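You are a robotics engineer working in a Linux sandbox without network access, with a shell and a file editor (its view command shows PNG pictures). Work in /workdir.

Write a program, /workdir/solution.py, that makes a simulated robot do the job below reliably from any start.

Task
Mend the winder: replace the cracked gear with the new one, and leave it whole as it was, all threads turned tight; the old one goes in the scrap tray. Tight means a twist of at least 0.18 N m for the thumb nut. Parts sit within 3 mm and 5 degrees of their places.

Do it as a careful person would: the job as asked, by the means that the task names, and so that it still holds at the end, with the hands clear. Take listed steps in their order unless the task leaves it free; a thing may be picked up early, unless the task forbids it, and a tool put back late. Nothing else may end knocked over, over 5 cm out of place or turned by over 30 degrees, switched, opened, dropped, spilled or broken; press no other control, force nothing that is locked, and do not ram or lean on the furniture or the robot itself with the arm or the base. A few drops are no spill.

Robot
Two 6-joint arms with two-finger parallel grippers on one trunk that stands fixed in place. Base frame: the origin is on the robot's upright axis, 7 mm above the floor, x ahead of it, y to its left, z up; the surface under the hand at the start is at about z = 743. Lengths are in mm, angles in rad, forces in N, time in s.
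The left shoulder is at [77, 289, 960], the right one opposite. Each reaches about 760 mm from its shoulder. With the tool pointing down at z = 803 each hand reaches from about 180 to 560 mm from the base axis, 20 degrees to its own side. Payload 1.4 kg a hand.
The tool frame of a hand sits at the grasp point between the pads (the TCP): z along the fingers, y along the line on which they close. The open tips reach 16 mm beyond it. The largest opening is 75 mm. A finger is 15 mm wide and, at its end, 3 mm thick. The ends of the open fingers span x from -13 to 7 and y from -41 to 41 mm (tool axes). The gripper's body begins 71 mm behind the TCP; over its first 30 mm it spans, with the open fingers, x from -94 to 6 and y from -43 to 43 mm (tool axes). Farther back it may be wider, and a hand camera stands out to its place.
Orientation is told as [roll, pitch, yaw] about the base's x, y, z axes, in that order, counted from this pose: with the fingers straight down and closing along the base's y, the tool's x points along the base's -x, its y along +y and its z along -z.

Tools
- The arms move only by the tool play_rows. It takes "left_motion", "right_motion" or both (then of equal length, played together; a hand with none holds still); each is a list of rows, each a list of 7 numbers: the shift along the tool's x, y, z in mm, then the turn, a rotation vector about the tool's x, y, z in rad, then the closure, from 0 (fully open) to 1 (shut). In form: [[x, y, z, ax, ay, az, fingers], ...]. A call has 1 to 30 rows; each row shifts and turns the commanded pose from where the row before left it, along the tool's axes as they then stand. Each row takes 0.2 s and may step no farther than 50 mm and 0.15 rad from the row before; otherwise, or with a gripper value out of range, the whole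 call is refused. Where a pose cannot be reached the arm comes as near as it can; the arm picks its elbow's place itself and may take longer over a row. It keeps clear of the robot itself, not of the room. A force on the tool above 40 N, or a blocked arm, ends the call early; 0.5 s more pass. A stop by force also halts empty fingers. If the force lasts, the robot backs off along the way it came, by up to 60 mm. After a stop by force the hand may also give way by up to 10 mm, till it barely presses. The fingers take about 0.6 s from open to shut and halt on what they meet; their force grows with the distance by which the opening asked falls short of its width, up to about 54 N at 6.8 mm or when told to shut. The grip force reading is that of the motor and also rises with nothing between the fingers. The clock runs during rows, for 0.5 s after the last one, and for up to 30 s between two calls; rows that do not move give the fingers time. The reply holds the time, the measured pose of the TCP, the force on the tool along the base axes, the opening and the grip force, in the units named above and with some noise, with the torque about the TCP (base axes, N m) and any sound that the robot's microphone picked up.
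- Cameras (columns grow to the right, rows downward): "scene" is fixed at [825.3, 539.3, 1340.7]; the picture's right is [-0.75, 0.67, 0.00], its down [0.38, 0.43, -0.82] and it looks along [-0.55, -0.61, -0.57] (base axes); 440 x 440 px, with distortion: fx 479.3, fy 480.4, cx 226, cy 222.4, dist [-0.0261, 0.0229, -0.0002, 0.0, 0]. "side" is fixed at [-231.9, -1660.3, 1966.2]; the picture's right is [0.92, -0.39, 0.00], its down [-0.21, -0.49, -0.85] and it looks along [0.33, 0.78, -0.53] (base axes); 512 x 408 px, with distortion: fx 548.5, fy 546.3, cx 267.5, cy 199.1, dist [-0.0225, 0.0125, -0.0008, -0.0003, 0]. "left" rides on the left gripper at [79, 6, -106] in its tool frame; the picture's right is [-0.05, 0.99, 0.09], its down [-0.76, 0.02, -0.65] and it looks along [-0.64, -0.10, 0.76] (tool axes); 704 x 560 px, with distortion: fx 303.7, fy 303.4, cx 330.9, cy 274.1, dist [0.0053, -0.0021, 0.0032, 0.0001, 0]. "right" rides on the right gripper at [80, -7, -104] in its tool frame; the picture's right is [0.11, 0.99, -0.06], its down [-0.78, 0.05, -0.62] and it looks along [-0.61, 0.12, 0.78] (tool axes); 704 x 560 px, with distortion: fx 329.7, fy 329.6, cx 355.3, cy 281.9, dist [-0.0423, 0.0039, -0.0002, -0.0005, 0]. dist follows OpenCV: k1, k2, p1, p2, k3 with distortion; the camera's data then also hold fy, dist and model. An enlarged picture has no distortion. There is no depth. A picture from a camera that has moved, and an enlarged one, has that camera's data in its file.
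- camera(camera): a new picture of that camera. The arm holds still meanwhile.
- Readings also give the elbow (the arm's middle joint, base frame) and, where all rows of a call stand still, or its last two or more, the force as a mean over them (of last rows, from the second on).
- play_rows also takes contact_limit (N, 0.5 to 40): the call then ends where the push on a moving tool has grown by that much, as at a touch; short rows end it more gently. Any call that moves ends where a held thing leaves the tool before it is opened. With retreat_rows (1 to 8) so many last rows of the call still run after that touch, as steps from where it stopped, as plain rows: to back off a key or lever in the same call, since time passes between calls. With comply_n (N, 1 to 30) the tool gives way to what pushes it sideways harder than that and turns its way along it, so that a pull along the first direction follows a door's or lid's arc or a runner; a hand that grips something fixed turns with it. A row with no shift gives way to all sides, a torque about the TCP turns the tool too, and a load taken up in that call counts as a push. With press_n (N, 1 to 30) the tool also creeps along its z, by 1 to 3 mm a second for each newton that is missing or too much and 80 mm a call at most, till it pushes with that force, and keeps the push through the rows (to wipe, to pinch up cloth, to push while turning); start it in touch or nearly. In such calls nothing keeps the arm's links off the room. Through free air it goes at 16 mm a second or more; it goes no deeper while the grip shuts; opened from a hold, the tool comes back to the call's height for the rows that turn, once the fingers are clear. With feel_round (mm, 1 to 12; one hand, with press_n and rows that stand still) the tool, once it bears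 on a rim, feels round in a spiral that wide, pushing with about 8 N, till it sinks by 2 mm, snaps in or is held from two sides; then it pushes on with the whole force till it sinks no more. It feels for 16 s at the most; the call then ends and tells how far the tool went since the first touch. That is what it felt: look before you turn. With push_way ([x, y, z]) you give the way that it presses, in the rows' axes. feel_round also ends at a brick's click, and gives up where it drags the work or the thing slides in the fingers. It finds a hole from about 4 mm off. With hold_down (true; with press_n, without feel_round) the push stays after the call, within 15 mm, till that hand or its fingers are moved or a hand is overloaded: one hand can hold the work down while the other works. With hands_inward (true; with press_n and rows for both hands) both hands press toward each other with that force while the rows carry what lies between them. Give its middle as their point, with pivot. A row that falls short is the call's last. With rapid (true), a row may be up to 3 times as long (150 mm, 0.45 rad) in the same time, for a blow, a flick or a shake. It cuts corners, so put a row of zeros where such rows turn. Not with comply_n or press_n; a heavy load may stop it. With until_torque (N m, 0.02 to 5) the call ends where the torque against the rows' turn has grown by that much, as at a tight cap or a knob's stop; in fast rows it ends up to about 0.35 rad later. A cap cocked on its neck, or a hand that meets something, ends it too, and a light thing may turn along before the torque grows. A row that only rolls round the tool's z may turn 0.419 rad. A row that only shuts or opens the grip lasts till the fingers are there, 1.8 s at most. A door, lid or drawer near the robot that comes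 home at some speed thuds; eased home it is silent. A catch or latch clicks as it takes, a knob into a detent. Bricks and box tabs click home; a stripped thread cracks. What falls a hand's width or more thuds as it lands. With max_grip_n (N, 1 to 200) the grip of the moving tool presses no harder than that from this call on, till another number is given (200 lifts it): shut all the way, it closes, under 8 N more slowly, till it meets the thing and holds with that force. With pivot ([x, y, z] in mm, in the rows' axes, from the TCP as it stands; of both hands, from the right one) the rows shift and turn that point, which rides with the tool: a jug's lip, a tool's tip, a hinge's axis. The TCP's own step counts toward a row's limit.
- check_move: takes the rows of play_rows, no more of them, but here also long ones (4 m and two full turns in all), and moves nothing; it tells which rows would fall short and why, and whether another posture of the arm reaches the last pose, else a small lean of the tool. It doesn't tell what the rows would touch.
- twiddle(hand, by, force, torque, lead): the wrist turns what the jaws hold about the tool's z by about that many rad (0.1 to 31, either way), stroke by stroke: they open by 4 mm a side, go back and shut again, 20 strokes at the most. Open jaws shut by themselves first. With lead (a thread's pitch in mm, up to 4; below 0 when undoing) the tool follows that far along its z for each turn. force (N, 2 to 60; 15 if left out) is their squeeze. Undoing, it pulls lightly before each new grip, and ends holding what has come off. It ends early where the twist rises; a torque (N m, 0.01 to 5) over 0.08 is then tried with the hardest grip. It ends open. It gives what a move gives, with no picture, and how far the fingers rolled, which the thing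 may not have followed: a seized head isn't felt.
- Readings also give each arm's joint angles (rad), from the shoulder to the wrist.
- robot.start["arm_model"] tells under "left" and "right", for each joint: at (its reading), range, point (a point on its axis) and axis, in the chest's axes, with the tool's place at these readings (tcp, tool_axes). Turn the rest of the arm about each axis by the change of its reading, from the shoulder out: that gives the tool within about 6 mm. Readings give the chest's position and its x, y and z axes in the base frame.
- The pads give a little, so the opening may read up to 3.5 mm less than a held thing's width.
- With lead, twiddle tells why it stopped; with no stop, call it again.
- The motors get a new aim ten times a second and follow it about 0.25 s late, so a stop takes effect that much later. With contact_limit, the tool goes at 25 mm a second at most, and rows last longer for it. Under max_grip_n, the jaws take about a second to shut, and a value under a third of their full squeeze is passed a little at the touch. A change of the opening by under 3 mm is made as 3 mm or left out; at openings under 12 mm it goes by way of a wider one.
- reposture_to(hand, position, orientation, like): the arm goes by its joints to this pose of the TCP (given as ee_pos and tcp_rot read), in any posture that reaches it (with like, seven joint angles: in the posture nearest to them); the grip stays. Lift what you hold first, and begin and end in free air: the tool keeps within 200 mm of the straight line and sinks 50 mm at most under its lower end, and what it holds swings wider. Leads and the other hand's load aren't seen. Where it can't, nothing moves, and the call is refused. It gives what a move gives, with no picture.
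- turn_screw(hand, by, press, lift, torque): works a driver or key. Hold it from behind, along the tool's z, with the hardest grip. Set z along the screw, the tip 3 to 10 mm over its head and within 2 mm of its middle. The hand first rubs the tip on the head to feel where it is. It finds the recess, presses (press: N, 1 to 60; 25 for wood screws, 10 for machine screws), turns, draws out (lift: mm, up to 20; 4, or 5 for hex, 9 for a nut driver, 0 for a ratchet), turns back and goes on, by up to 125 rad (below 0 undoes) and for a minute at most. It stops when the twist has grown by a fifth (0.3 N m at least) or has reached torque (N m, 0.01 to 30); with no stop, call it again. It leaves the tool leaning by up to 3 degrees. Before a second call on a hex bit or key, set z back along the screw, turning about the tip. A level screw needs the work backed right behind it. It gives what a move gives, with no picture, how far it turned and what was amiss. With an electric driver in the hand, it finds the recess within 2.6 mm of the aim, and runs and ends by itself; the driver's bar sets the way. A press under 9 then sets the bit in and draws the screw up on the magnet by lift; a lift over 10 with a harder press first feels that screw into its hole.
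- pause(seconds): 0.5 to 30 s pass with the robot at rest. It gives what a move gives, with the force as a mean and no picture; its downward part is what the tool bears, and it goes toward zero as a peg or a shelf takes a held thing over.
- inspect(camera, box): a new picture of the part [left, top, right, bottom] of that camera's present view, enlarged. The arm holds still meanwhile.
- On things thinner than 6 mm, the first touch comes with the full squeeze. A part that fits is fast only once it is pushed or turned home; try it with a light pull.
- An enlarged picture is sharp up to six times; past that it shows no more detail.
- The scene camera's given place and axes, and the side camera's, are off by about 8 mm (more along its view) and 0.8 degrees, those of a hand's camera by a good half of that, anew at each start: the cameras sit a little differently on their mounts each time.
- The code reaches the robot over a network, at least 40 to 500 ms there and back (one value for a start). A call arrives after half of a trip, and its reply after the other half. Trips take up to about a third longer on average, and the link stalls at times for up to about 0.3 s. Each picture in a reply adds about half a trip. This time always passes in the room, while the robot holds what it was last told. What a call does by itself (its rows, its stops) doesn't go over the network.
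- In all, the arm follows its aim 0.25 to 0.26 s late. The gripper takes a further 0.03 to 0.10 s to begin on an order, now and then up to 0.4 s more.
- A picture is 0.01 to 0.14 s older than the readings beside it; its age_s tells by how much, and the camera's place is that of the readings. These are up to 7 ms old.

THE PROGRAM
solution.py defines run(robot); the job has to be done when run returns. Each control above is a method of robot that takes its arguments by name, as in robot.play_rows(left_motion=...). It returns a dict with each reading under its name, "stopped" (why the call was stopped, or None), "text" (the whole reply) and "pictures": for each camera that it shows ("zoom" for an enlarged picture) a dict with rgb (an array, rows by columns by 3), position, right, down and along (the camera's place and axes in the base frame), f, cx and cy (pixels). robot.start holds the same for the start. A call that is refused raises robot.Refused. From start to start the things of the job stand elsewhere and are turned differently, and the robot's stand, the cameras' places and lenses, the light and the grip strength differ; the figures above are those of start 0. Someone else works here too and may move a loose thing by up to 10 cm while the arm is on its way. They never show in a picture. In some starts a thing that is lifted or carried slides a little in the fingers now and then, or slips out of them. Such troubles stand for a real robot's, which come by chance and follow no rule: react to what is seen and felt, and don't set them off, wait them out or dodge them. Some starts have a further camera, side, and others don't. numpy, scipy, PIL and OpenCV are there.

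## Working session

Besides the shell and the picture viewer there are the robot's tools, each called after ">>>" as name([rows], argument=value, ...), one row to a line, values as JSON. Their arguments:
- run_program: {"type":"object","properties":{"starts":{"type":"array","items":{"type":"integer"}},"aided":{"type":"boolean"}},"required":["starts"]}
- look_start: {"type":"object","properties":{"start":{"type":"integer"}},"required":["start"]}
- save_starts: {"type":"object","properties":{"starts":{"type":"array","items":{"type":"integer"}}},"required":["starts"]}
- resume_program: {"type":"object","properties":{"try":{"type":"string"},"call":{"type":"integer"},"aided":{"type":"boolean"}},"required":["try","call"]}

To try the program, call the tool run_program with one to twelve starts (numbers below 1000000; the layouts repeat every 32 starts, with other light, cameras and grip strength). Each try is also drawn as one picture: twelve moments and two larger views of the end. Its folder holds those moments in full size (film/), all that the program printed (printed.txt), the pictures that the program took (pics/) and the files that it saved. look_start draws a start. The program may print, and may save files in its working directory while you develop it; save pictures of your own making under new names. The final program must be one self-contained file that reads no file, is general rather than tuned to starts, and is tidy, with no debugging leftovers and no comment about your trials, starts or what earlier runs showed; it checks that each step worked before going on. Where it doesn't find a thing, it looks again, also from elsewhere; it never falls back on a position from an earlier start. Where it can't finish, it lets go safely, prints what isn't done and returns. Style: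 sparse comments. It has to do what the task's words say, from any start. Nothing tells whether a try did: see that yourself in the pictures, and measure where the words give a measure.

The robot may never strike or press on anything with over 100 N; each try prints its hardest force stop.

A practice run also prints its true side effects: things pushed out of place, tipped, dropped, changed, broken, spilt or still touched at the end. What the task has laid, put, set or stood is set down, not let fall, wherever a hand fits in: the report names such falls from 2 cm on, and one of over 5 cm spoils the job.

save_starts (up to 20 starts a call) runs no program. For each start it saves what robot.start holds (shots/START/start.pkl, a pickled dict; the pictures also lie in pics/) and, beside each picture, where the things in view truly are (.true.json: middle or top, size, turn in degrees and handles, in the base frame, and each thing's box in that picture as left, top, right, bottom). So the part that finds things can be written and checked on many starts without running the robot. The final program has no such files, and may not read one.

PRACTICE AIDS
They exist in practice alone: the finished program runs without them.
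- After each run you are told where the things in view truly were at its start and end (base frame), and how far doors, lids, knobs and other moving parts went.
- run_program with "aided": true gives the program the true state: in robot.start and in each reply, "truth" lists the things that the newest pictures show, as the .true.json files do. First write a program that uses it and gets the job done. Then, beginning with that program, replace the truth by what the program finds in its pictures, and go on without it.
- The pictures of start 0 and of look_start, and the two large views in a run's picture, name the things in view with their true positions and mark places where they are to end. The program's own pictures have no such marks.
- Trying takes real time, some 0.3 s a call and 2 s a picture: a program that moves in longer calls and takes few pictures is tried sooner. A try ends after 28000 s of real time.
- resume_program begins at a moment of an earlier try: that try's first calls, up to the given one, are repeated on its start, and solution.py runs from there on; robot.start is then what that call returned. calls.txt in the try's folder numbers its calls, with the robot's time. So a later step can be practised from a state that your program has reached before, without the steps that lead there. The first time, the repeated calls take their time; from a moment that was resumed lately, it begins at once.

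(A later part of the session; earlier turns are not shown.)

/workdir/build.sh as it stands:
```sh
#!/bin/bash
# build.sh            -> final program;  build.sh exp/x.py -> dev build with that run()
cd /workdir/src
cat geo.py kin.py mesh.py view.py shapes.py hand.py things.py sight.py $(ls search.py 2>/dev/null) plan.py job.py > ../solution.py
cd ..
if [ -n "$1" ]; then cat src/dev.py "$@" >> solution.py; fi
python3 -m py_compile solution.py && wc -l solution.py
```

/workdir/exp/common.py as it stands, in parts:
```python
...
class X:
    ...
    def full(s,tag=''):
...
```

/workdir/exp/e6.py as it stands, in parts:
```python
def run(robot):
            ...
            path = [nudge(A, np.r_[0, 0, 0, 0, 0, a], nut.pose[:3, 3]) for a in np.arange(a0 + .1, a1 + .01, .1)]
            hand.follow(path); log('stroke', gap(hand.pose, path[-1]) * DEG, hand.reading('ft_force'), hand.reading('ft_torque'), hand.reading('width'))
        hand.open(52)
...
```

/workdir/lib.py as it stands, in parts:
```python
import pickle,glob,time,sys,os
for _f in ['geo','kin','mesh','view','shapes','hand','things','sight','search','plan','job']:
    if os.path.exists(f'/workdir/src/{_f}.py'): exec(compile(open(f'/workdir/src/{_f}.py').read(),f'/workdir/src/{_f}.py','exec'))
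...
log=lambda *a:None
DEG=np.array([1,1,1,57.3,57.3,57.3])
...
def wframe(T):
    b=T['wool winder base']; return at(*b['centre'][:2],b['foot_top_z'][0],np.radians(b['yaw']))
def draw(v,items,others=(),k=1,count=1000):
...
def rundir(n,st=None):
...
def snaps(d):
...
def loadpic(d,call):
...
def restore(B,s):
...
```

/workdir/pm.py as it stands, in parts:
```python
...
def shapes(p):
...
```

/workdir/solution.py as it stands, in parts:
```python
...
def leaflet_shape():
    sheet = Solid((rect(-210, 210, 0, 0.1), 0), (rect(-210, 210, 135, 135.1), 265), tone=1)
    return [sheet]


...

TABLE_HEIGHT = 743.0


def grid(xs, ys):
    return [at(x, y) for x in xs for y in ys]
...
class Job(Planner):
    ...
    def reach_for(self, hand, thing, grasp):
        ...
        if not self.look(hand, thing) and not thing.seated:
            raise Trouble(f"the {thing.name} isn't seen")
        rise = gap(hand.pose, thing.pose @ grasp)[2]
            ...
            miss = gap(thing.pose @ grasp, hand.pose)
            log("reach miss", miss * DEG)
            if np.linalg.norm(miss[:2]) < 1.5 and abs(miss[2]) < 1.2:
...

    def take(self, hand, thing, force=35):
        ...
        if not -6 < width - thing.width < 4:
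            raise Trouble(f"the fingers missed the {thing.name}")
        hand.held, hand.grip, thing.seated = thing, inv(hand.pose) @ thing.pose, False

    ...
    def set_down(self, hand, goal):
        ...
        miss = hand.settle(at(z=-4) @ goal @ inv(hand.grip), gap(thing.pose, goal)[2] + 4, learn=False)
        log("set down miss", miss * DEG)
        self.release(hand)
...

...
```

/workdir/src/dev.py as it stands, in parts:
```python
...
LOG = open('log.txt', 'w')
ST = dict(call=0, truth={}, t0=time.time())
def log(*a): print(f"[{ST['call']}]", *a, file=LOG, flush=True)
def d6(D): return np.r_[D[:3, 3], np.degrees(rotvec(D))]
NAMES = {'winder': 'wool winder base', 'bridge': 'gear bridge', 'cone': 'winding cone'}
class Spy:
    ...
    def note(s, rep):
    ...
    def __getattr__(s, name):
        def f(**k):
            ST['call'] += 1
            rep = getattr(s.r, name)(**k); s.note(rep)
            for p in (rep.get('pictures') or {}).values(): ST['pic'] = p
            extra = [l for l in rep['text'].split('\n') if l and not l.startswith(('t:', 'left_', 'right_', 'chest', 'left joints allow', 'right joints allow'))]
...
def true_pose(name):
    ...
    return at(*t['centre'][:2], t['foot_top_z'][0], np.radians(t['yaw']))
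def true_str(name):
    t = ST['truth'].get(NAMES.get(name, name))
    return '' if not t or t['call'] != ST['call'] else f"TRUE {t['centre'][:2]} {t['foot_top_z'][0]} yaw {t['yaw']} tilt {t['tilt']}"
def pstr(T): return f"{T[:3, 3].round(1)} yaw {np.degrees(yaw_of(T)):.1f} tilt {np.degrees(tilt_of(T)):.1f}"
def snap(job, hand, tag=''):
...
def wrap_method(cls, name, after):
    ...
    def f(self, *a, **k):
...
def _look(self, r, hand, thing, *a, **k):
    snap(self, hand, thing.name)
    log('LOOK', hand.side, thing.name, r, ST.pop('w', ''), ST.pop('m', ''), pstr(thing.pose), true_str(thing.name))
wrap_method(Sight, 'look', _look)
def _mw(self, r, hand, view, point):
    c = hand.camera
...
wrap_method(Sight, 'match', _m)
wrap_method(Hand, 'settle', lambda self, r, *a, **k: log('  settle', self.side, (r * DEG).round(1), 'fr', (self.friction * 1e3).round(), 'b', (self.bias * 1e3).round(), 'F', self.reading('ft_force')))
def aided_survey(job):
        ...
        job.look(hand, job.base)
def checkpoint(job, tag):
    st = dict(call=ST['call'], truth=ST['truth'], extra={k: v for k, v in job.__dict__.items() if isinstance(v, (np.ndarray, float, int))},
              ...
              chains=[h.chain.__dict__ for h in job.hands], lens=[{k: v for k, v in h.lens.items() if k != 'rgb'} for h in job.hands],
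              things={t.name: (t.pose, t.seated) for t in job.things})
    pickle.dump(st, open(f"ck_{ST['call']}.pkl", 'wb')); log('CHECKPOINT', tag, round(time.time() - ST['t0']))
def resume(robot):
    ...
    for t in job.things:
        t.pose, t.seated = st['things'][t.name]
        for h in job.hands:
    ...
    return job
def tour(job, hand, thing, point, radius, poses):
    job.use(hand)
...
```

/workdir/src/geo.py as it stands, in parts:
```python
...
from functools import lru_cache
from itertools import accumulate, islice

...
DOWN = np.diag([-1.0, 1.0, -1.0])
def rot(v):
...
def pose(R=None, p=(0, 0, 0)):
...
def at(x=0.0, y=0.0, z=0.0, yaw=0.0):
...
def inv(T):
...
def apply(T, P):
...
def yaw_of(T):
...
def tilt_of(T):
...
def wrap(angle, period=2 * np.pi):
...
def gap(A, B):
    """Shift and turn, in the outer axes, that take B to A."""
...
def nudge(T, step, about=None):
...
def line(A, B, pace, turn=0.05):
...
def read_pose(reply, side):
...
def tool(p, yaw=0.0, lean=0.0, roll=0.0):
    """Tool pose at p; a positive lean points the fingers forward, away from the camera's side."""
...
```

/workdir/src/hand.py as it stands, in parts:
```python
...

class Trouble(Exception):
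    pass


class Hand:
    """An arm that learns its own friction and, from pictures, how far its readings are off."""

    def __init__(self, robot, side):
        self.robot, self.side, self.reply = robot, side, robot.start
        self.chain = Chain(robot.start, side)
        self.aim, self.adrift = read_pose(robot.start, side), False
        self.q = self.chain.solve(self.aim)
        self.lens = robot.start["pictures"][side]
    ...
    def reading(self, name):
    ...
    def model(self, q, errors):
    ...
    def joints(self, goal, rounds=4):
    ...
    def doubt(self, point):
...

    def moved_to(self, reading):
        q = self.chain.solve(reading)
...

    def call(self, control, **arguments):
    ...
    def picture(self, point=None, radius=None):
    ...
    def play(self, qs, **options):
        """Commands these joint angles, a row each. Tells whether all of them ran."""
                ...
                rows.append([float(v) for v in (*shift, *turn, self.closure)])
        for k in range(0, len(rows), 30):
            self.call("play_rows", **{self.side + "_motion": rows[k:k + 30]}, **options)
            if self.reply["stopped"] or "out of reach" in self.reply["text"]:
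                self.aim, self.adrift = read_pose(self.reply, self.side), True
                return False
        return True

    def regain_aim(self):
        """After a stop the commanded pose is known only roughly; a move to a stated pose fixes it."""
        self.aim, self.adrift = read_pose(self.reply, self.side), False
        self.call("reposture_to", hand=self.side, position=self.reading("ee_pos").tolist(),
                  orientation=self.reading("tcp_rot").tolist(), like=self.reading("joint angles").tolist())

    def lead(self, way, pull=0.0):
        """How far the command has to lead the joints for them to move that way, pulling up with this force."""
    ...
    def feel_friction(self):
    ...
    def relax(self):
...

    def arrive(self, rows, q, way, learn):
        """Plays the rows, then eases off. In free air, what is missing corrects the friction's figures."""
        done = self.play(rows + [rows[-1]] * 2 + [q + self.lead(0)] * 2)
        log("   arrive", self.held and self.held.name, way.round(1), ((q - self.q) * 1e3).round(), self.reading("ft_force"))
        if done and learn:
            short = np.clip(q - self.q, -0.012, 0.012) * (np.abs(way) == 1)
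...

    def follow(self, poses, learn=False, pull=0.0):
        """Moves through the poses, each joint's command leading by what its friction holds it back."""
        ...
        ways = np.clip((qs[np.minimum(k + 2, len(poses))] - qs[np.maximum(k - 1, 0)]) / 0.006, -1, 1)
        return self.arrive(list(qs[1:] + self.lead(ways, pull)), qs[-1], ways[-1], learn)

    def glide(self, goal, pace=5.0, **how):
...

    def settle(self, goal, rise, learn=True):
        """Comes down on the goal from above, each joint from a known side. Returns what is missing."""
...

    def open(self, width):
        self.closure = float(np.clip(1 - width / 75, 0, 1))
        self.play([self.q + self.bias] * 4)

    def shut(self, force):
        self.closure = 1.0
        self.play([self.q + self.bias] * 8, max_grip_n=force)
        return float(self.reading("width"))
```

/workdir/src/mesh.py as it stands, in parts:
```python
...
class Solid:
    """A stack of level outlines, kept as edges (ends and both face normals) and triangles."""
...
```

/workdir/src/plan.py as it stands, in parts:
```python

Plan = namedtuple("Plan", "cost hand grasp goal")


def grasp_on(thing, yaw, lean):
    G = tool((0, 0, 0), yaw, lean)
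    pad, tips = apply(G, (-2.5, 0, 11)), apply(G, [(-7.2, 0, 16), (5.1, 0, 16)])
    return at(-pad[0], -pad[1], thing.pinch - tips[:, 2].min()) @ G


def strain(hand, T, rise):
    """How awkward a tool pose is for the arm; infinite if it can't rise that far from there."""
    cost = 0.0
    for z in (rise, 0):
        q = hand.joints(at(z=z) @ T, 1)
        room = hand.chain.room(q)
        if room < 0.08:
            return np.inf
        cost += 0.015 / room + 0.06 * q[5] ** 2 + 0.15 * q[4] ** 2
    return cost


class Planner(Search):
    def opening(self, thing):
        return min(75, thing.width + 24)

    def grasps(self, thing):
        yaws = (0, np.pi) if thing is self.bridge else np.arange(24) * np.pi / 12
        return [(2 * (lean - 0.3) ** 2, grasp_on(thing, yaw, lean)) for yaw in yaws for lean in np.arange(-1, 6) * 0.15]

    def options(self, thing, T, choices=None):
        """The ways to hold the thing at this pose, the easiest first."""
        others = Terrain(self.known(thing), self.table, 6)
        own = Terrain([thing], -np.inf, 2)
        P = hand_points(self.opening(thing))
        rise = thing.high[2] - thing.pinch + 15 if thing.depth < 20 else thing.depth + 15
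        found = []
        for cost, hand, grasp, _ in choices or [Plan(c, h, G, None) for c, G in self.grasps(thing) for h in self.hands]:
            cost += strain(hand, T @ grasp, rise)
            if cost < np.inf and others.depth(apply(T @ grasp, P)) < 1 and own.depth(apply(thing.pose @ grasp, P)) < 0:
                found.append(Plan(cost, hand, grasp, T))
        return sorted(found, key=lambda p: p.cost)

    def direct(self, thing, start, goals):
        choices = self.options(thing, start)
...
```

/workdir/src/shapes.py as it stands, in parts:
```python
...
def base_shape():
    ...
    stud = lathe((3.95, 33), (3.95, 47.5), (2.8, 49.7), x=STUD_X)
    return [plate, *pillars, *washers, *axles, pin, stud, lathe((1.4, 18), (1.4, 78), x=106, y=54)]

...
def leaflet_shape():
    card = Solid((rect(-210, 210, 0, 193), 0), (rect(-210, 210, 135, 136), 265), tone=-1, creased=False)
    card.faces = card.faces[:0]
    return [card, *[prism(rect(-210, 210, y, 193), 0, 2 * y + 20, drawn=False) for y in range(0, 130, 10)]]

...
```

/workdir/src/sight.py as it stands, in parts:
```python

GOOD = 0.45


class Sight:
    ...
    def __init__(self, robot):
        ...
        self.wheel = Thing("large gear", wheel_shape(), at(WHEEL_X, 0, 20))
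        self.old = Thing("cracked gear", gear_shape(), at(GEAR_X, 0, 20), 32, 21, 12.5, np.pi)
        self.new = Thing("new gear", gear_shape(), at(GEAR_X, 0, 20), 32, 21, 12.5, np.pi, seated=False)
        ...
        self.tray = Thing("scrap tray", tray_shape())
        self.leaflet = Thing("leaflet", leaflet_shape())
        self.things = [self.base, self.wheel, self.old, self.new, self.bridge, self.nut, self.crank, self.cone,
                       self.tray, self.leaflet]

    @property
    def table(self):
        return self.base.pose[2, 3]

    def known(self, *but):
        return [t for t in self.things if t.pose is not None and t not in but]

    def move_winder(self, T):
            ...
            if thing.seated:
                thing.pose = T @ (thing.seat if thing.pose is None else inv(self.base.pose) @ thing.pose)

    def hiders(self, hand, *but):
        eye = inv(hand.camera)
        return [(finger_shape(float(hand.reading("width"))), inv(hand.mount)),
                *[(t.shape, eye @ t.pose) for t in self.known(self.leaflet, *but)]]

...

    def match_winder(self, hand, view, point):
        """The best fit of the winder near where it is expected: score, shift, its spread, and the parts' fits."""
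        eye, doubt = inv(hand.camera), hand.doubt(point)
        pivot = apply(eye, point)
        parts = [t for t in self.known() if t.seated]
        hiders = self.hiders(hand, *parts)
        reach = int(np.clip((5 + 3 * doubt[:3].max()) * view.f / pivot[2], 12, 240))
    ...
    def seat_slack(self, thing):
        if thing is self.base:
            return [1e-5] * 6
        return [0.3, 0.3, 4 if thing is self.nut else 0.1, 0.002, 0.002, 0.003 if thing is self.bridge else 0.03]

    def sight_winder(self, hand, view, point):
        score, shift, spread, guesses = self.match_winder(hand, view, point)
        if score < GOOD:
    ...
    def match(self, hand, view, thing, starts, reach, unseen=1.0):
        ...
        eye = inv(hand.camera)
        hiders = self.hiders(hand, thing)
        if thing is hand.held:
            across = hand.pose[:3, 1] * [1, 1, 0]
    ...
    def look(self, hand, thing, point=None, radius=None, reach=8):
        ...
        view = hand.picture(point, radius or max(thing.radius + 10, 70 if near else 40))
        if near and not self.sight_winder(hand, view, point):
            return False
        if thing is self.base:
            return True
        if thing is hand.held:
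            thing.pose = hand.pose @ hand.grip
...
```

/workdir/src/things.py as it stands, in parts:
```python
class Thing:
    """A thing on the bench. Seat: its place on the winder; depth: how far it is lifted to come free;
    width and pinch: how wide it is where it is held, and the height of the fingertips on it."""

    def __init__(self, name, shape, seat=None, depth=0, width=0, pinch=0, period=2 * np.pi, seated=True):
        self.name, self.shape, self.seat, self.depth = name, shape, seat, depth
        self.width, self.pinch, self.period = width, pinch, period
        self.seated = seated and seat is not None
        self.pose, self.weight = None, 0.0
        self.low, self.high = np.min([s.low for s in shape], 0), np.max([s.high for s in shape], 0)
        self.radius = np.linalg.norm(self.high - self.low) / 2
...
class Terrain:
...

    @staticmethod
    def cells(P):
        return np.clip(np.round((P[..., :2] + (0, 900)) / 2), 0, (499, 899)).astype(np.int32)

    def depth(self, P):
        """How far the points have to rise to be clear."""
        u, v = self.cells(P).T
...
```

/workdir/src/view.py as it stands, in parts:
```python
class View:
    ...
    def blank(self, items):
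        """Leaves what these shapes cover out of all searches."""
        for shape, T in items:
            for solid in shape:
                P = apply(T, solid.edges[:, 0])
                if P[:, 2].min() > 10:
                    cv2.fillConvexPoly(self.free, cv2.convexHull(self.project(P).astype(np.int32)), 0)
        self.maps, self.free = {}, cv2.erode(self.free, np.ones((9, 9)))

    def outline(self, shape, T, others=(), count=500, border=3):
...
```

View /tmp/m.png

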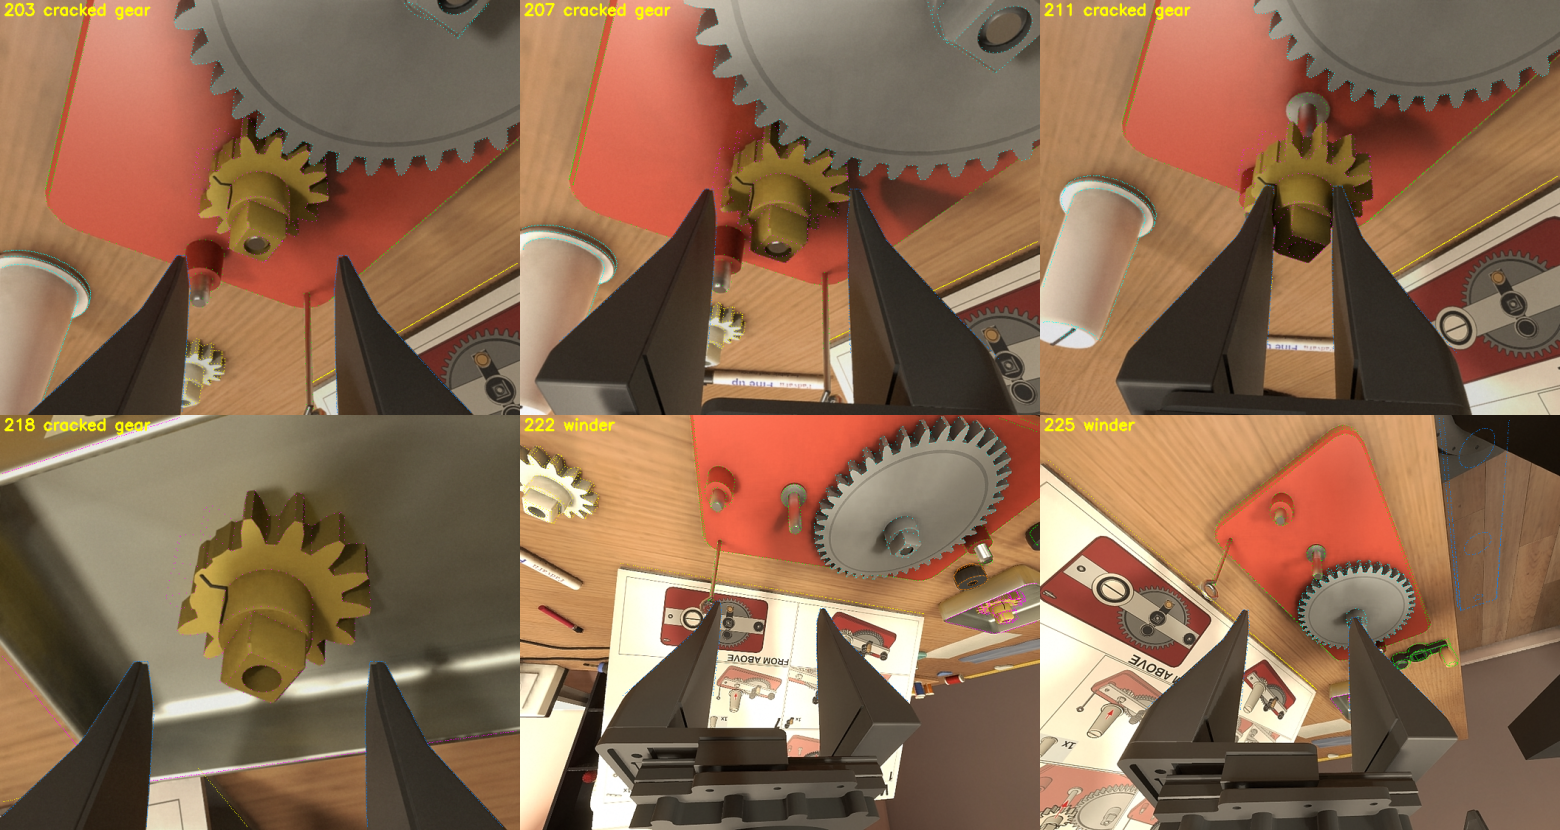

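```bash
cd /workdir && cat > src/search.py <<'E'


TABLE_HEIGHT = 743.0


def grid(xs, ys):
    return [at(x, y) for x in xs for y in ys]


def spun(poses, step, span=2 * np.pi):
    return [T @ at(yaw=a) for T in poses for a in np.linspace(0, span, int(np.ceil(span / step)), endpoint=False)]


def ground(view, P):
    """Log colours at these points of the camera's frame, and which of them are in sight."""
    uv = view.project(P).astype(np.float32)
    free = cv2.remap(view.free, uv[..., 0], uv[..., 1], cv2.INTER_LINEAR)
    return np.log(view.colours(uv) + 20), (free > 0.99) & (P[..., 2] > 50)


def clutter(view, eye, table):
    """Which cells of the table are in sight, and on which something seems to lie."""
    colours, seen = ground(view, apply(eye, Terrain.points(table)))
    contrast = cv2.morphologyEx(colours, cv2.MORPH_GRADIENT, np.ones((3, 3))).max(2)
    return seen, cv2.morphologyEx((seen & (contrast > 0.16)).astype(np.uint8), cv2.MORPH_CLOSE, np.ones((9, 9))) > 0


class Search(Planner):
    """Finds the winder, the free table, and things that aren't where they were."""

    def stand_over(self, hand, point, height=200, back=130, turn=0.0):
        self.use(hand)
        x, y, _ = point - hand.chain.foot
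        swing = np.arctan2(y, x)
        p = apply(at(*hand.chain.foot[:2], point[2] + height, swing), (np.clip(np.hypot(x, y) - back, 210, 500), 0, 0))
        self.travel(hand, tool(np.maximum(p, (240, -np.inf, 0)), swing + turn, 0.05))

    def lookouts(self, *points):
        for stand in ((150, 20, 0), (190, 120, 0.7), (190, 120, -0.7), (170, -50, 0)):
            for rank in range(2):
                for point in points:
                    hands = [h for h in self.hands if h.held] or self.hands
                    for hand in sorted(hands, key=lambda h: np.linalg.norm(point - h.chain.foot))[rank:rank + 1]:
                        if rank == 0 or np.linalg.norm((point - hand.chain.foot)[:2]) < 600:
                            self.stand_over(hand, point, *stand)
                            yield hand

    def spot_winder(self, hand):
        view, was = hand.picture(), self.base.pose
        view.blank(self.hiders(hand, *[t for t in self.things if t is not hand.held]))
        places = [at(z=self.table) @ T for T in grid(range(280, 660, 110), range(-390, 400, 130))]
        for T in self.scan(hand, view, winder_sketch(), spun(places, 0.14), 75, 2, keep=8):
            self.move_winder(T)
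            score, shift, *_ = self.match_winder(hand, view, self.base.middle, np.r_[[20] * 3, [0.05] * 3])
            T = hand.camera @ shift @ inv(hand.camera) @ T
            if was is None:
                T = nudge(T, np.r_[0, 0, 0, np.cross(T[:3, 2], (0, 0, 1))], apply(hand.pose, hand.chain.wrist))
            self.move_winder(at(*T[:2, 3], (T if was is None else was)[2, 3], yaw_of(T)))
            if score > GOOD - 0.1 and self.look(hand, self.base):
                return True
        self.move_winder(was)
        return False

    def square_up(self, hand, gear):
        """Of the turns that look alike at the teeth, takes the one that fits the gear's square."""
        view, eye = hand.picture(gear.middle, 36), inv(hand.camera)
        guesses = [Guess(gear.shape[2:], eye @ gear.pose @ at(yaw=k * np.pi / 7), [0.5, 0.5, 0.5, 0.005, 0.005, 0.005],
                         about=(0, 0, 28)) for k in range(-3, 4)]
        for guess in guesses:
            refine(view, [guess], eye[:3, :3], self.hiders(hand, gear), reaches=(8, 4))
        scores = [g.score for g in guesses]
        log("square", np.array(scores))
        gear.pose = gear.pose @ at(yaw=(np.argmax(scores) - 3) * np.pi / 7)

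    def recognise(self, hand, thing, place):
        view, was = hand.picture(place, thing.radius + 55), thing.pose
        view.blank(self.hiders(hand, thing))
        gear, wide = thing in (self.old, self.new), (-45, 0, 45) if thing.radius > 70 else (0,)
        starts = spun([at(*place) @ T for T in grid(wide, wide)], 0.14, np.pi / 7 if gear else thing.period or 0.1)
        score, thing.pose = self.match(hand, view, thing, starts, 35 if len(wide) > 1 else 65, 0.3)
        if score > GOOD - 0.1:
            view = hand.picture(thing.middle, thing.radius + 20)
            score, thing.pose = self.match(hand, view, thing, [thing.pose], 10, 0.0)
            middle = view.project(apply(inv(hand.camera), [[thing.middle]]))
            yellowed = view.warmth().colours(middle).mean() > 170
            log("recognise", thing.name, round(score, 2), view.warmth().colours(middle).mean(), thing.pose[:3, 3])
            if score > (GOOD + 0.17 if thing is self.tray else GOOD) and (not gear or yellowed == (thing is self.old)):
                if thing is self.new:
                    self.square_up(hand, thing)
                return True
        thing.pose = was
        return False

    def sweep(self, hand, thing, view):
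        """Takes a close look at what lies unexplained on the table, the nearest first."""
        near = (self.base if thing.pose is None else thing).middle
        view = copy(view)
        view.blank(self.hiders(hand, thing))
        spots = Terrain.points(self.table)[clutter(view, inv(hand.camera), self.table)[1] & self.top]
        spots = spots[np.linalg.norm(spots - near, axis=1) < 420]
        for _ in range(5):
            close = []
            while len(spots) and np.sum(close) < thing.radius * 2.5:
                spots = np.delete(spots, np.flatnonzero(close), 0)
                first = spots[np.argsort(np.linalg.norm(spots - near, axis=1))[:1]]
                close = np.linalg.norm(spots - first, axis=1) < min(2 * thing.radius, 130)
            if not len(spots):
                break
            if self.recognise(hand, thing, spots[close].mean(0)):
                return True
            spots = spots[~close]
        return False

    def find(self, thing):
        sides = apply(self.base.pose, [(230, 30, 0), (-230, 30, 0)])
        for hand in self.lookouts(*(sides if thing.pose is None else [np.r_[thing.middle[:2], self.table]])):
            if thing is self.base:
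                found = self.look(hand, thing) or self.spot_winder(hand)
            else:
                self.look(hand, self.base)
                found = thing.pose is not None and self.look(hand, thing) or self.sweep(hand, thing, hand.picture())
            if found:
                thing.lost = False
                return
        raise Trouble(f"the {thing.name} can't be found")

    def overview(self, hand):
        """Adds a whole picture to what is known of the table and of the leaflet that stands on it."""
        view, bench = hand.picture(), self.base.pose
        view.blank(self.hiders(hand, self.leaflet))
        self.overviews.append((view, inv(hand.camera)))
        starts = [bench @ T @ at(yaw=a) for T in grid((-100, 0, 100), (100, 180, 260)) for a in np.linspace(-0.5, 0.5, 17)]
        for T in self.scan(hand, view, self.leaflet.shape[:1], starts, 65, keep=3):
            self.sheets.append(self.match(hand, view, self.leaflet, [T], 12, 0.5))
        votes = [s + sum(t ** 3 for t, B in self.sheets if np.linalg.norm(gap(A, B)[:2]) < 20) for s, A in self.sheets]
        if max(votes, default=0) > GOOD:
            T = self.sheets[np.argmax(votes)][1]
            self.leaflet.pose = at(*T[:2, 3], self.table, yaw_of(T))
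        self.map_table()
        return view

    def table_edge(self):
        """The line nearest to the winder along which the colour steps in all overviews, as a frame."""
        y, x = np.mgrid[-60:-330:-2, -400:401:8]
        frames = [self.base.pose @ at(yaw=a) for a in np.arange(-0.6, 0.6, 0.009)]
        votes = 0
        for view, eye in self.overviews:
            lines = []
            for T in frames:
                colours, seen = ground(view, apply(eye @ T, np.dstack([x, y, 0 * x])))
                seen = seen[4:] & seen[:-4]
                steps = np.clip(colours[4:] - colours[:-4], -0.12, 0.12) * seen[..., None]
                lines.append(np.linalg.norm(steps.sum(1), axis=1) / (seen.sum(1) + 25))
            votes = votes + cv2.dilate(np.array(lines), np.ones((3, 3)))
        first = np.argmax(votes.max(0) >= 0.75 * votes.max())
        votes[:, first + 4:] = 0
        turn, row = np.unravel_index(votes.argmax(), votes.shape)
        return frames[turn] @ at(y=y[row + 2, 0])

    def map_table(self):
        cells = Terrain.points(self.table)
        self.top = apply(inv(self.table_edge()), cells)[..., 1] > 8
        bare = np.zeros_like(self.top)
        for view, eye in self.overviews:
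            seen, busy = clutter(view, eye, self.table)
            bare |= cv2.erode((seen & ~busy).astype(np.uint8), np.ones((5, 5))) > 0
        labels = cv2.connectedComponents((bare & self.top).astype(np.uint8), connectivity=4)[1]
        beside = np.all(np.abs(apply(inv(self.base.pose), cells)[..., :2]) < (150, 90), 2)
        self.bare = np.isin(labels, labels[beside & (labels > 0)])

    def survey(self):
        for hand in self.hands:
            self.check_mount(hand)
            hand.open(3)
        if not any(self.spot_winder(hand) for hand in chain(self.hands, self.first_lookouts())):
            raise Trouble("the winder can't be found")
        for hand in self.hands:
            if self.look(hand, self.base):
                self.overview(hand)
        for hand, side in zip(self.hands, (-1, 1)):
            self.stand_over(hand, apply(self.base.pose, (side * 170, 20, 0)), back=90)
            hand.feel_friction()
            self.look(hand, self.base)
            view = self.overview(hand)
            for thing in (self.tray, self.new):
                thing.lost = thing.pose is None and not self.sweep(hand, thing, view)

    def first_lookouts(self):
        for ahead, turn in ((60, 0.5), (0, -1.0), (50, 0.5)):
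            for hand in self.hands:
                self.travel(hand, nudge(hand.pose, np.array([ahead, 0, 0, 0, 0, turn])))
                yield hand
E
./py - <<'E'
from sub import *
sub('build.sh','sight.py $(ls search.py 2>/dev/null) plan.py job.py','sight.py plan.py search.py job.py')
sub('lib.py',"'search','plan'","'plan','search'")
sub('src/geo.py','accumulate, islice','accumulate, chain, islice')
sub('src/view.py','''        for shape, T in items:
            for solid in shape:
                P = apply(T, solid.edges[:, 0])
                if P[:, 2].min() > 10:
                    cv2.fillConvexPoly(self.free, cv2.convexHull(self.project(P).astype(np.int32)), 0)
        self.maps, self.free = {}, cv2.erode(self.free, np.ones((9, 9)))
''','''        free = np.ones_like(self.free)
        for P in [apply(T, solid.edges[:, 0]) for shape, T in items for solid in shape if len(solid.faces)]:
            if P[:, 2].min() > 10:
                cv2.fillConvexPoly(free, cv2.convexHull(self.project(P).astype(np.int32)), 0)
        self.maps, self.free = {}, self.free * cv2.erode(free, np.ones((9, 9)))
''')
sub('src/shapes.py','Solid((rect(-210, 210, 0, 193), 0), (rect(-210, 210, 135, 136), 265), tone=-1, creased=False)','Solid((rect(-210, 210, 0, 0.1), 0), (rect(-210, 210, 135, 135.1), 265), tone=1)')
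sub('src/shapes.py','prism(rect(-210, 210, y, 193), 0, 2 * y + 20, drawn=False) for y in range(0, 130, 10)','prism(rect(-209, 209, y, 193), 0, 1.95 * y, drawn=False) for y in range(3, 136, 6)')
sub('src/shapes.py','''    return [plate, *pillars, *washers, *axles, pin, stud, lathe((1.4, 18), (1.4, 78), x=106, y=54)]''','''    guide = [lathe((1.4, 18), (1.4, 78), x=106, y=54), lathe((7, 78), (7, 91), x=106, y=54, drawn=False)]
    return [plate, *pillars, *washers, *axles, pin, stud, *guide]''')
# things
between('src/things.py','    """A thing on the bench.','        self.low, self.high','''    """A thing on the bench. Seat: its place on the winder; depth: how far it is lifted to come free;
    width and pinch: how wide it is where it is held, and the height of the fingertips on it;
    period: the turn after which it looks the same."""

    def __init__(self, name, shape, seat=None, depth=0, width=0, pinch=0, weight=0, period=2 * np.pi):
        self.name, self.shape, self.seat, self.depth = name, shape, seat, depth
        self.width, self.pinch, self.weight, self.period = width, pinch, weight, period
        self.pose, self.seated, self.lost = None, seat is not None, False
''')
sub('src/things.py','''    def depth(self, P):''','''    @staticmethod
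    def points(z):
        y, x = np.mgrid[-900:900:2, 0:1000:2]
        return np.dstack([x, y, np.full(x.shape, z)])

    def depth(self, P):''')
# sight
between('src/sight.py','        self.old = Thing','        self.leaflet =','''        self.old = Thing("cracked gear", gear_shape(), at(GEAR_X, 0, 20), 32, 21, 13, 0.2, np.pi)
        self.new = Thing("new gear", gear_shape(), at(GEAR_X, 0, 20), 32, 21, 13, 0.2, np.pi)
        self.new.seated = False
        self.bridge = Thing("bridge", bridge_shape(), at(0, 0, 33), 20, 38, 1.0, 1.9)
        self.nut = Thing("thumb nut", nut_shape(), at(STUD_X, 0, 41), 8.7, 27, 5, 0.15, 0)
        self.crank = Thing("crank", crank_shape(), at(WHEEL_X, 0, 42), 11, 30, 2.5, 0.8)
        self.cone = Thing("cone", cone_shape(), at(GEAR_X, 0, 42), 11, 39, 45, 1.0, np.pi)
        self.tray = Thing("scrap tray", tray_shape(), period=np.pi)
''')
sub('src/sight.py','GOOD = 0.45\n','GOOD = 0.45\nTABLE_HEIGHT = 743.0\n')
sub('src/search.py','TABLE_HEIGHT = 743.0\n\n\n','')
sub('src/sight.py','        return self.base.pose[2, 3]','        return TABLE_HEIGHT if self.base.pose is None else self.base.pose[2, 3]')
sub('src/sight.py','''                thing.pose = T @ (thing.seat if thing.pose is None else inv(self.base.pose) @ thing.pose)''','''                seat = thing.seat if thing.pose is None else inv(self.base.pose) @ thing.pose
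                thing.pose = None if T is None else T @ seat''')
sub('src/sight.py','''for t in self.known(self.leaflet, *but)]]''','''for t in self.known(*but) if not t.lost]]''')
sub('src/sight.py','def match_winder(self, hand, view, point):','def match_winder(self, hand, view, point, doubt):')
sub('src/sight.py','eye, doubt = inv(hand.camera), hand.doubt(point)','eye = inv(hand.camera)')
sub('src/sight.py','self.match_winder(hand, view, point)','self.match_winder(hand, view, point, hand.doubt(point))')
sub('src/sight.py','hiders = self.hiders(hand, *parts)','hiders = self.hiders(hand, self.leaflet, *parts)')
sub('src/sight.py','''        hiders = self.hiders(hand, thing)
''','''        hiders = self.hiders(hand, self.leaflet, thing)
        view = view.warmth() if thing is self.tray else view
''')
sub('src/dev.py','def _mw(self, r, hand, view, point):','def _mw(self, r, hand, view, point, doubt):')
sub('src/sight.py','''        if near and not self.sight_winder(hand, view, point):
            return False
        if thing is self.base:
            return True
''','''        if thing is self.base:
            return self.sight_winder(hand, view, point)
        if near and not (self.sight_winder(hand, view, point) or self.sight_winder(hand, hand.picture(), point)):
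            raise Mishap("the winder isn't where it was", self.base)
''')
# hand
sub('src/hand.py','''class Trouble(Exception):
    pass
''','''class Trouble(Exception):
    """The job can't go on."""


class Mishap(Trouble):
    """A step has to be begun anew, after a search for the thing that was lost in it."""

    def __init__(self, text, lost=None):
        super().__init__(text)
        if lost:
            lost.lost = True
''')
between('src/hand.py','        for k in range(0, len(rows), 30):','    def regain_aim','''        for k in range(0, len(rows), 30):
            self.call("play_rows", **{self.side + "_motion": rows[k:k + 30]}, **options)
            stopped = self.reply["stopped"] or "out of reach" in self.reply["text"]
            if stopped:
                self.aim, self.adrift = read_pose(self.reply, self.side), True
            if self.held and self.reading("width") < self.held.width - 9:
                thing, self.held = self.held, None
                raise Mishap(f"the {thing.name} slipped from the fingers", thing)
            if stopped:
                return False
        return True

''')
sub('src/hand.py','''    def moved_to(self''','''    def loosen(self, point, shift, turn):
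        """Allows for the winder having crept about this point."""
        x, y, _ = self.chain.foot - point
        ways = np.zeros((3, 21))
        ways[:, [9, 10, 14]] = [[shift, 0, 0], [0, shift, 0], [-y * turn, x * turn, turn]]
        self.cov += ways.T @ ways

    def moved_to(self''')
sub('src/hand.py','''    def arrive(self, rows, q, way, learn):''','''    def arrive(self, rows, q, way, learn=False, **options):''')
sub('src/hand.py','[q + self.lead(0)] * 2)','[q + self.lead(0)] * 2, **options)')
sub('src/hand.py','def follow(self, poses, learn=False, pull=0.0):','def follow(self, poses, pull=0.0, **options):')
sub('src/hand.py','qs[-1], ways[-1], learn)','qs[-1], ways[-1], **options)')
sub('src/hand.py','''        log("   arrive", self.held and self.held.name, way.round(1), ((q - self.q) * 1e3).round(), self.reading("ft_force"))
''','')
between('src/hand.py','    def settle(','    def open(','''    def settle(self, goal, rise, beyond=0.0):
        """Comes down on the goal from above, each joint from a known side, and goes on that far beyond it."""
        q, top = self.joints(goal), self.joints(at(z=rise) @ goal)
        way = np.where(q - self.joints(at(z=8) @ goal) < -0.002, -1, 1)
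        slack = way * np.maximum(0, 0.014 - way * (q - top))
        rows = [self.q + (top - self.q) * k + self.lead(np.clip((top - self.q) / 0.006, -1, 1)) for k in (0.5, 1)]
        rows += [top - slack + self.lead(-way)] * 2 + [top - slack + self.lead(way)]
        qs = [self.joints(at(z=z) @ goal) for z in np.linspace(rise, -beyond, int((rise + beyond) / 4) + 2)]
        return self.arrive(rows + list(qs + self.lead(way)), qs[-1], way, learn=not beyond)

''')
sub('src/hand.py','self.play([self.q + self.bias] * 4)','self.play([self.q + self.bias] * 3)')
sub('src/hand.py','[self.q + self.bias] * 8, max','[self.q + self.bias] * 7, max')
# plan
between('src/plan.py','def grasp_on',None,'''def grasp_on(thing, yaw, lean):
    G = tool((0, 0, 0), yaw, lean)
    pad, tips = apply(G, (-min(8 * abs(lean), 2.5), 0, 11)), apply(G, [(-7.2, 0, 16), (5.1, 0, 16)])
    return at(-pad[0], -pad[1], thing.pinch - tips[:, 2].min()) @ G


def strain(hand, T, rise):
    """How awkward a tool pose is for the arm; infinite if it can't rise that far from there."""
    cost = 0.0
    for z in (rise, 0):
        q = hand.joints(at(z=z) @ T, 1)
        room = hand.chain.room(q)
        if room < 0.08 or apply(T, [(0, 0, 0), (90, 0, -110), (-90, 0, -110), (0, 0, -200)])[:, 0].min() < TRUNK:
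            return np.inf
        cost += 0.015 / room + 0.06 * q[5] ** 2 + 0.15 * q[4] ** 2
    return cost


class Planner(Sight):
    """Chooses hands, grasps, places and ways."""

    def __init__(self, robot):
        super().__init__(robot)
        self.overviews, self.sheets, self.top, self.bare = [], [], None, None

    def opening(self, thing):
        return min(75, thing.width + 24)

    def options(self, thing, T, choices=None):
        """The ways to hold the thing at this pose, the easiest first."""
        others, P = Terrain(self.known(thing), self.table, 6), hand_points(self.opening(thing))
        if choices is None:
            own = Terrain([thing], -np.inf, 2)
            yaws = (0, np.pi) if thing is self.bridge else np.arange(24) * np.pi / 12
            grasps = [(2 * (lean - 0.25) ** 2, grasp_on(thing, yaw, lean)) for yaw in yaws for lean in np.arange(-1, 6) * 0.15]
            choices = [Plan(cost, hand, G, T) for cost, G in grasps if own.depth(apply(thing.pose @ G, P)) < 0 for hand in self.hands]
        rise = thing.high[2] - thing.pinch + 15 if thing.depth < 20 else thing.depth + 15
        sunk = max(0, self.table - T[2, 3])
        found = []
        for cost, hand, grasp, _ in choices:
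            cost += strain(hand, T @ grasp, rise)
            if cost < np.inf and others.depth(apply(T @ grasp, P)) < 1 + sunk + 3 * (hand.held is thing):
                found.append(Plan(cost, hand, grasp, T))
        return sorted(found, key=lambda p: p.cost)

    def holds(self, thing):
        held = [Plan(0, hand, inv(hand.grip), thing.pose) for hand in self.hands if hand.held is thing]
        return held or self.options(thing, thing.pose)

    def direct(self, thing, goals, choices):
        return min((p for goal in goals for p in self.options(thing, goal, choices)), key=lambda p: p.cost, default=None)

    def seats(self, thing):
        """The poses in which the thing fits the winder as its gears now stand."""
        wheel, gear = (yaw_of(inv(self.base.pose) @ t.pose) * t.seated for t in (self.wheel, self.new))
        spin = {self.new: wrap(-wheel * 40 / 14, np.pi / 7), self.crank: wrap(wheel, np.pi / 2), self.cone: wrap(gear, np.pi / 2)}
        turns = np.arange(0, 2 * np.pi - 0.01, thing.period or np.pi / 3)
        return [self.base.pose @ thing.seat @ at(yaw=turn + spin.get(thing, 0)) for turn in turns]

    def stroke(self):
        """The widest stroke on the nut: the hand, its grasp, and the turns from the winder's axes that it spans."""
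        seat, turns = self.base.pose @ self.nut.seat, np.arange(-16, 17) * 0.1
        terrain, P = Terrain(self.known(self.nut), self.table, 4), hand_points(46)
        found = []
        for hand in self.hands:
            x, y, _ = -apply(inv(seat), hand.chain.foot)
            for lean in np.arange(7) * 0.1:
                grasp = grasp_on(self.nut, np.arctan2(y, x), lean)
                poses = [seat @ at(yaw=turn) @ grasp for turn in turns]
                free = [strain(hand, T, 30) < np.inf and terrain.depth(apply(T, P)) < 0 for T in poses]
                runs = list(accumulate(free, lambda run, ok: (run + 1) * ok))
                last = int(np.argmax(runs))
                found.append((runs[last] - 12 * lean, hand, grasp, turns[last] - 0.1 * (runs[last] - 1), turns[last]))
        best = max(found, key=lambda f: f[0])
        if best[4] - best[3] < 0.3:
            raise Trouble("no hand can turn the thumb nut")
        return best[1:]

    def reserved(self, thing):
        """Points that the hands and the bridge will need later."""
        hand, grasp, low, high = self.stroke()
        tools = [self.base.pose @ self.nut.seat @ at(yaw=turn) @ grasp for turn in np.arange(low, high, 0.2)]
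        for other in (self.new, self.old, self.bridge, self.crank):
            plan = other is not thing and self.direct(other, self.seats(other), self.holds(other))
            tools += [plan.goal @ plan.grasp, other.pose @ plan.grasp] if plan else []
        P = [apply(T, hand_points(60)) for T in tools]
        if self.bridge.seated and self.old.seated and thing is not self.bridge:
            for plan in islice(self.spots(self.bridge), 1):
                P += [apply(plan.goal @ plan.grasp, hand_points(60)), apply(plan.goal, self.bridge.points)]
        return np.concatenate(P)

    def spots(self, thing, near=None):
        """Plans to stand the thing on the table, the better ones first."""
        choices = self.holds(thing)[:8]
        near = thing.pose[:3, 3] if near is None else near
        gone = {t: t.pose for t in (self.cone, self.crank, self.nut) if t.seated and t is not thing or t is thing}
        bare = self.bare & (Terrain(self.known(thing), self.table, 0).grid < self.table + 1)
        terrain, P = Terrain(self.known(thing), self.table - 4, 10), hand_points(self.opening(thing))
        self.ignored, ignored = [*self.ignored, *gone], self.ignored
        needed = self.reserved(thing)
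        self.ignored = ignored
        spare = bare.copy()
        spare[tuple(Terrain.cells(needed[needed[:, 2] < self.table + thing.high[2] + 10]).T[::-1])] = False
        bare, spare = (cv2.distanceTransform(m.astype(np.uint8), cv2.DIST_L2, 3) * 2 for m in (bare, spare))
        places = apply(self.base.pose, [(x, y, 0) for x in range(-400, 401, 12) for y in range(-220, 130, 8)])
        found = []
        for yaw in yaw_of(self.base.pose) + np.arange(48) * np.pi / 24:
            u, v = np.moveaxis(Terrain.cells(places[:, None] + apply(at(yaw=yaw), thing.points[::5])), 2, 0)
            room = bare[v, u].min(1)
            costs = np.linalg.norm((places - near)[:, :2], axis=1) / 500 + 4 / (room + 1) + 5 / (spare[v, u].min(1) + 3)
            costs += 0.1 * wrap(yaw - yaw_of(thing.pose)) ** 2
            found += [(cost, (*place, yaw)) for cost, place in zip(costs[room > 6], places[room > 6])]
        found.sort(key=lambda f: f[0])
        for k in range(0, min(len(found), 9000), 150):
            plans = [Plan(cost + c + strain(hand, at(*spot) @ grasp, 60), hand, grasp, at(*spot))
                     for cost, spot in found[k:k + 150:3] for c, hand, grasp, _ in choices
                     if terrain.depth(apply(at(*spot) @ grasp, P)) < 0]
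            yield from sorted([p for p in plans if p.cost < np.inf], key=lambda p: p.cost)[:1]

    def travel(self, hand, goal):
        """Takes the hand and its load over all that is in the way, to just above the goal."""
        terrain = Terrain(self.known(hand.held), self.table + 10, 16)
        P = np.r_[hand_points(round(float(hand.reading("width")))), hand_points(round(75 * (1 - hand.closure))), hand_points(0)]
        if hand.held:
            P = np.r_[P, apply(hand.grip, hand.held.points)]

        def lifted(T):
            for _ in range(20):
                T = at(z=max(0, terrain.depth(apply(T, P)) + 12)) @ T
                q = hand.joints(T, 2)
                if hand.chain.room(q) > 0.04:
                    return T
                T = nudge(T, np.r_[0, 0, 0, rot([0, 0, q[0]]) @ (0, -0.05, 0)])
            raise Trouble(f"the {hand.side} arm can't reach far enough")

        start, end = lifted(hand.pose), lifted(goal)
        if gap(start, hand.pose)[2] > 10 or hand.adrift:
            hand.glide(start, 8, learn=not hand.adrift)
        if hand.adrift:
            hand.regain_aim()
        a, b = hand.joints(start), hand.joints(end)
        if np.abs(b - a).max() < 0.01:
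            return
        n = int(np.max(np.abs(b - a) / (0.055, 0.06, 0.08, 0.1, 0.1, 0.11))) + 2
        across = [hand.model(q, hand.errors) for q in np.linspace(a, b, n + 1)]
        tops = maximum_filter1d([T[2, 3] + terrain.depth(apply(T, P)) + 17 for T in across], 3)
        across = [lifted(at(z=max(0, z - T[2, 3])) @ T) for z, T in zip(tops, across)]
        if not hand.follow(line(hand.pose, across[0], 12) + across + line(across[-1], end, 12)):
            raise Mishap(f"the {hand.side} arm was stopped on its way")

    def rest(self, hand):
        side = np.sign(hand.chain.foot[1])
        goal = tool((255, 380 * side, self.table + 200), 0.35 * side, 0.1)
        if np.linalg.norm(gap(goal, hand.pose)[:3]) > 40:
            self.travel(hand, goal)

    def use(self, hand):
        for other in self.hands:
            if other is not hand:
                self.rest(other)
''')
sub('src/plan.py','Plan = named','TRUNK = 165\nPlan = named')
sub('src/sight.py','t.pose is not None and t not in but]','t.pose is not None and t not in (*but, *self.ignored)]')
sub('src/sight.py','''                       self.tray, self.leaflet]
''','''                       self.tray, self.leaflet]
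        self.ignored = []
''')
E
cat > src/job.py <<'E'


PITCH = 1.25
GRIP = 40


class Job(Search):
    def watch(self, hand, thing):
        """Looks at the thing, from a little higher if need be."""
        point = apply(thing.pose, (0, 0, min(thing.high[2] / 2, 25)))
        if not (self.look(hand, thing, point) or self.look(hand, thing, point, 2 * thing.radius + 30, 20)):
            raise Mishap(f"the {thing.name} isn't seen", None if thing.seated or thing is hand.held else thing)

    def reach_for(self, hand, thing, grasp):
        self.use(hand)
        hand.closure = 1 - self.opening(thing) / 75
        self.travel(hand, thing.pose @ grasp)
        self.watch(hand, thing)
        for _ in range(4):
            hand.settle(thing.pose @ grasp, max(gap(hand.pose, thing.pose @ grasp)[2], 14))
            self.watch(hand, thing)
            miss = gap(thing.pose @ grasp, hand.pose)
            log("reach miss", miss * DEG)
            if np.linalg.norm(miss[:2]) < 1.5 and abs(miss[2]) < 1.3:
                return
        if np.abs(miss[:3]).max() > 4:
            raise Mishap(f"the fingers don't get round the {thing.name}")

    def grasp(self, hand, thing, force):
        if not -5 < hand.shut(force) - thing.width < 4:
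            hand.open(self.opening(thing))
            raise Mishap(f"the fingers missed the {thing.name}")

    def take(self, hand, thing):
        hand.held, hand.grip, thing.seated = thing, inv(hand.pose) @ thing.pose, False

    def lift(self, hand, height):
        goal = at(z=height) @ hand.pose
        for pull in (0, 4, 10, 18, 26):
            hand.glide(goal, 4, pull=pull)
            log("lift", pull, gap(goal, hand.pose) * DEG)
            if gap(goal, hand.pose)[2] < 12:
                return
        thing = hand.held
        self.release(hand)
        raise Mishap(f"the {thing.name} doesn't come free")

    def pick(self, thing, plan):
        self.reach_for(plan.hand, thing, plan.grasp)
        self.grasp(plan.hand, thing, GRIP)
        self.take(plan.hand, thing)
        self.lift(plan.hand, 18 + thing.depth * (thing.pose[2, 3] > self.table + 15))
        self.watch(plan.hand, thing)

    def release(self, hand):
        thing, hand.held = hand.held, None
        hand.relax()
        hand.open(self.opening(thing))

    def set_down(self, hand, goal):
        thing = hand.held
        self.travel(hand, goal @ inv(hand.grip))
        self.watch(hand, thing)
        hand.settle(goal @ inv(hand.grip), gap(thing.pose, goal)[2], 7)
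        log("set down", gap(thing.pose, goal) * DEG)
        if gap(thing.pose, goal)[2] > 6:
            self.bare = self.bare & (Terrain([thing], 0, 10).grid == 0)
            raise Mishap(f"something is in the way of the {thing.name}")
        self.release(hand)
        thing.pose = at(*thing.pose[:3, 3], yaw_of(thing.pose))
        self.travel(hand, hand.pose)
        self.watch(hand, thing)

    def scrap(self, hand, goal):
        place = inv(self.tray.pose) @ goal
        self.travel(hand, goal @ inv(hand.grip))
        self.watch(hand, self.tray)
        self.set_down(hand, self.tray.pose @ place)

    def seat_near(self, thing, T):
        if thing is self.nut:
            return at(*(self.base.pose @ thing.seat)[:3, 3], yaw_of(T))
        return min(self.seats(thing), key=lambda seat: abs(yaw_of(inv(seat) @ T)))

    def line_up(self, hand, goal, height, aside=(0, 0)):
        """Comes down to this height over the seat until the held part arrives true. Returns the tool's aim."""
        thing = hand.held
        for k in range(6):
            target = at(*aside, height) @ self.seat_near(thing, goal)
            hand.settle(target @ inv(hand.grip), 12)
            self.watch(hand, thing)
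            target = at(*aside, height) @ self.seat_near(thing, goal)
            miss = gap(thing.pose, target)
            log("line up", miss * DEG, (hand.friction * 1e3).round(), (hand.bias * 1e3).round())
            if np.linalg.norm(miss * (1, 1, 0.2, 20, 20, max(thing.high[0], 20) * bool(thing.period))) < 0.8 + 0.1 * k:
                break
        return target @ inv(hand.grip)

    def start_on(self, hand, goal, enough):
        """Gets the held part started on its shaft, by enough mm at least."""
        thing = hand.held
        for aside in [(0, 0), (0, 0), *(1.2 * circle(1, n=5)[[0, 2, 4, 1, 3]])]:
            self.travel(hand, self.seat_near(thing, goal) @ inv(hand.grip))
            self.watch(hand, thing)
            hand.settle(self.line_up(hand, goal, thing.depth + 3, aside), 12, 14)
            hand.loosen(thing.middle, 0.3, 0.002)
            self.watch(hand, thing)
            miss = gap(thing.pose, self.seat_near(thing, goal))
            log("START ON", thing.name, aside, miss * DEG, hand.reading("ft_force"))
            if miss[2] < thing.depth - enough and np.linalg.norm(miss[:2]) < 2:
                return
        raise Mishap(f"the {thing.name} doesn't go on")

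    def push_home(self, hand, goal):
        thing = hand.held
        for push, turn in ((0, 0), (3, 0.04), (3, -0.04), (6, 0.1), (6, -0.1), (12, 0.05), (20, -0.05)):
            seat = self.seat_near(thing, goal)
            turn *= 0.2 if thing is self.bridge else 1
            hand.glide(seat @ at(z=-5, yaw=turn) @ inv(hand.grip), 3, pull=-push)
            hand.loosen(thing.middle, 0.3, 0.002)
            self.watch(hand, thing)
            log("push home", push, turn, gap(thing.pose, seat) * DEG, hand.reading("ft_force"))
            if gap(thing.pose, seat)[2] < 1.5:
                return
        self.lift(hand, thing.depth + 18 - gap(thing.pose, seat)[2])
        raise Mishap(f"the {thing.name} doesn't go home")

    def fit(self, hand, goal):
        thing = hand.held
        self.start_on(hand, goal, 3)
        if thing is self.new:
            self.line_up(hand, goal, 13)
        self.push_home(hand, goal)
        self.release(hand)
        self.travel(hand, hand.pose)
        thing.pose = self.seat_near(thing, goal)
        self.watch(hand, thing)
        seat = self.seat_near(thing, goal)
        log("FITTED", thing.name, gap(thing.pose, seat) * DEG)
        if np.linalg.norm(gap(thing.pose, seat)[:3]) > 2.5:
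            raise Mishap(f"the {thing.name} doesn't sit right")
        thing.pose, thing.seated = at(*seat[:3, 3], yaw_of(thing.pose)), True

    def park(self, thing):
        plan = next(self.spots(thing), None)
        if not plan:
            raise Trouble(f"there is no room for the {thing.name}")
        if plan.hand.held is not thing:
            self.pick(thing, plan)
        self.set_down(plan.hand, plan.goal)

    def bring(self, thing, goals, put):
        """Takes the thing to one of the goals, by way of the table if no one grasp serves."""
        plan = self.direct(thing, goals, self.holds(thing))
        if not plan:
            halfway = (thing.pose[:3, 3] + goals[0][:3, 3]) / 2
            stops = (p for p in self.spots(thing, halfway) if self.direct(thing, goals, self.options(thing, p.goal)))
            stop = next(stops, None)
            if not stop:
                raise Trouble(f"no hand can bring the {thing.name} to its place")
            if stop.hand.held is not thing:
                self.pick(thing, stop)
            self.set_down(stop.hand, stop.goal)
            plan = self.direct(thing, goals, self.holds(thing))
            if not plan:
                raise Mishap(f"the {thing.name} stands out of reach")
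        if plan.hand.held is not thing:
            self.pick(thing, plan)
        put(plan.hand, plan.goal)

    def scrap_old(self):
        self.bring(self.old, [self.tray.pose @ at(z=TRAY_FLOOR, yaw=k * np.pi / 4) for k in range(8)], self.scrap)

    def refit(self, thing):
        self.bring(thing, self.seats(thing), self.fit)

    def nut_height(self):
        return gap(self.nut.pose, self.base.pose @ self.nut.seat)[2]

    def place_nut(self, height):
        self.nut.pose, self.nut.seated = self.base.pose @ self.nut.seat @ at(z=max(height, 0)), True

    def turn_nut(self, hand, angle, pace=0.13, **how):
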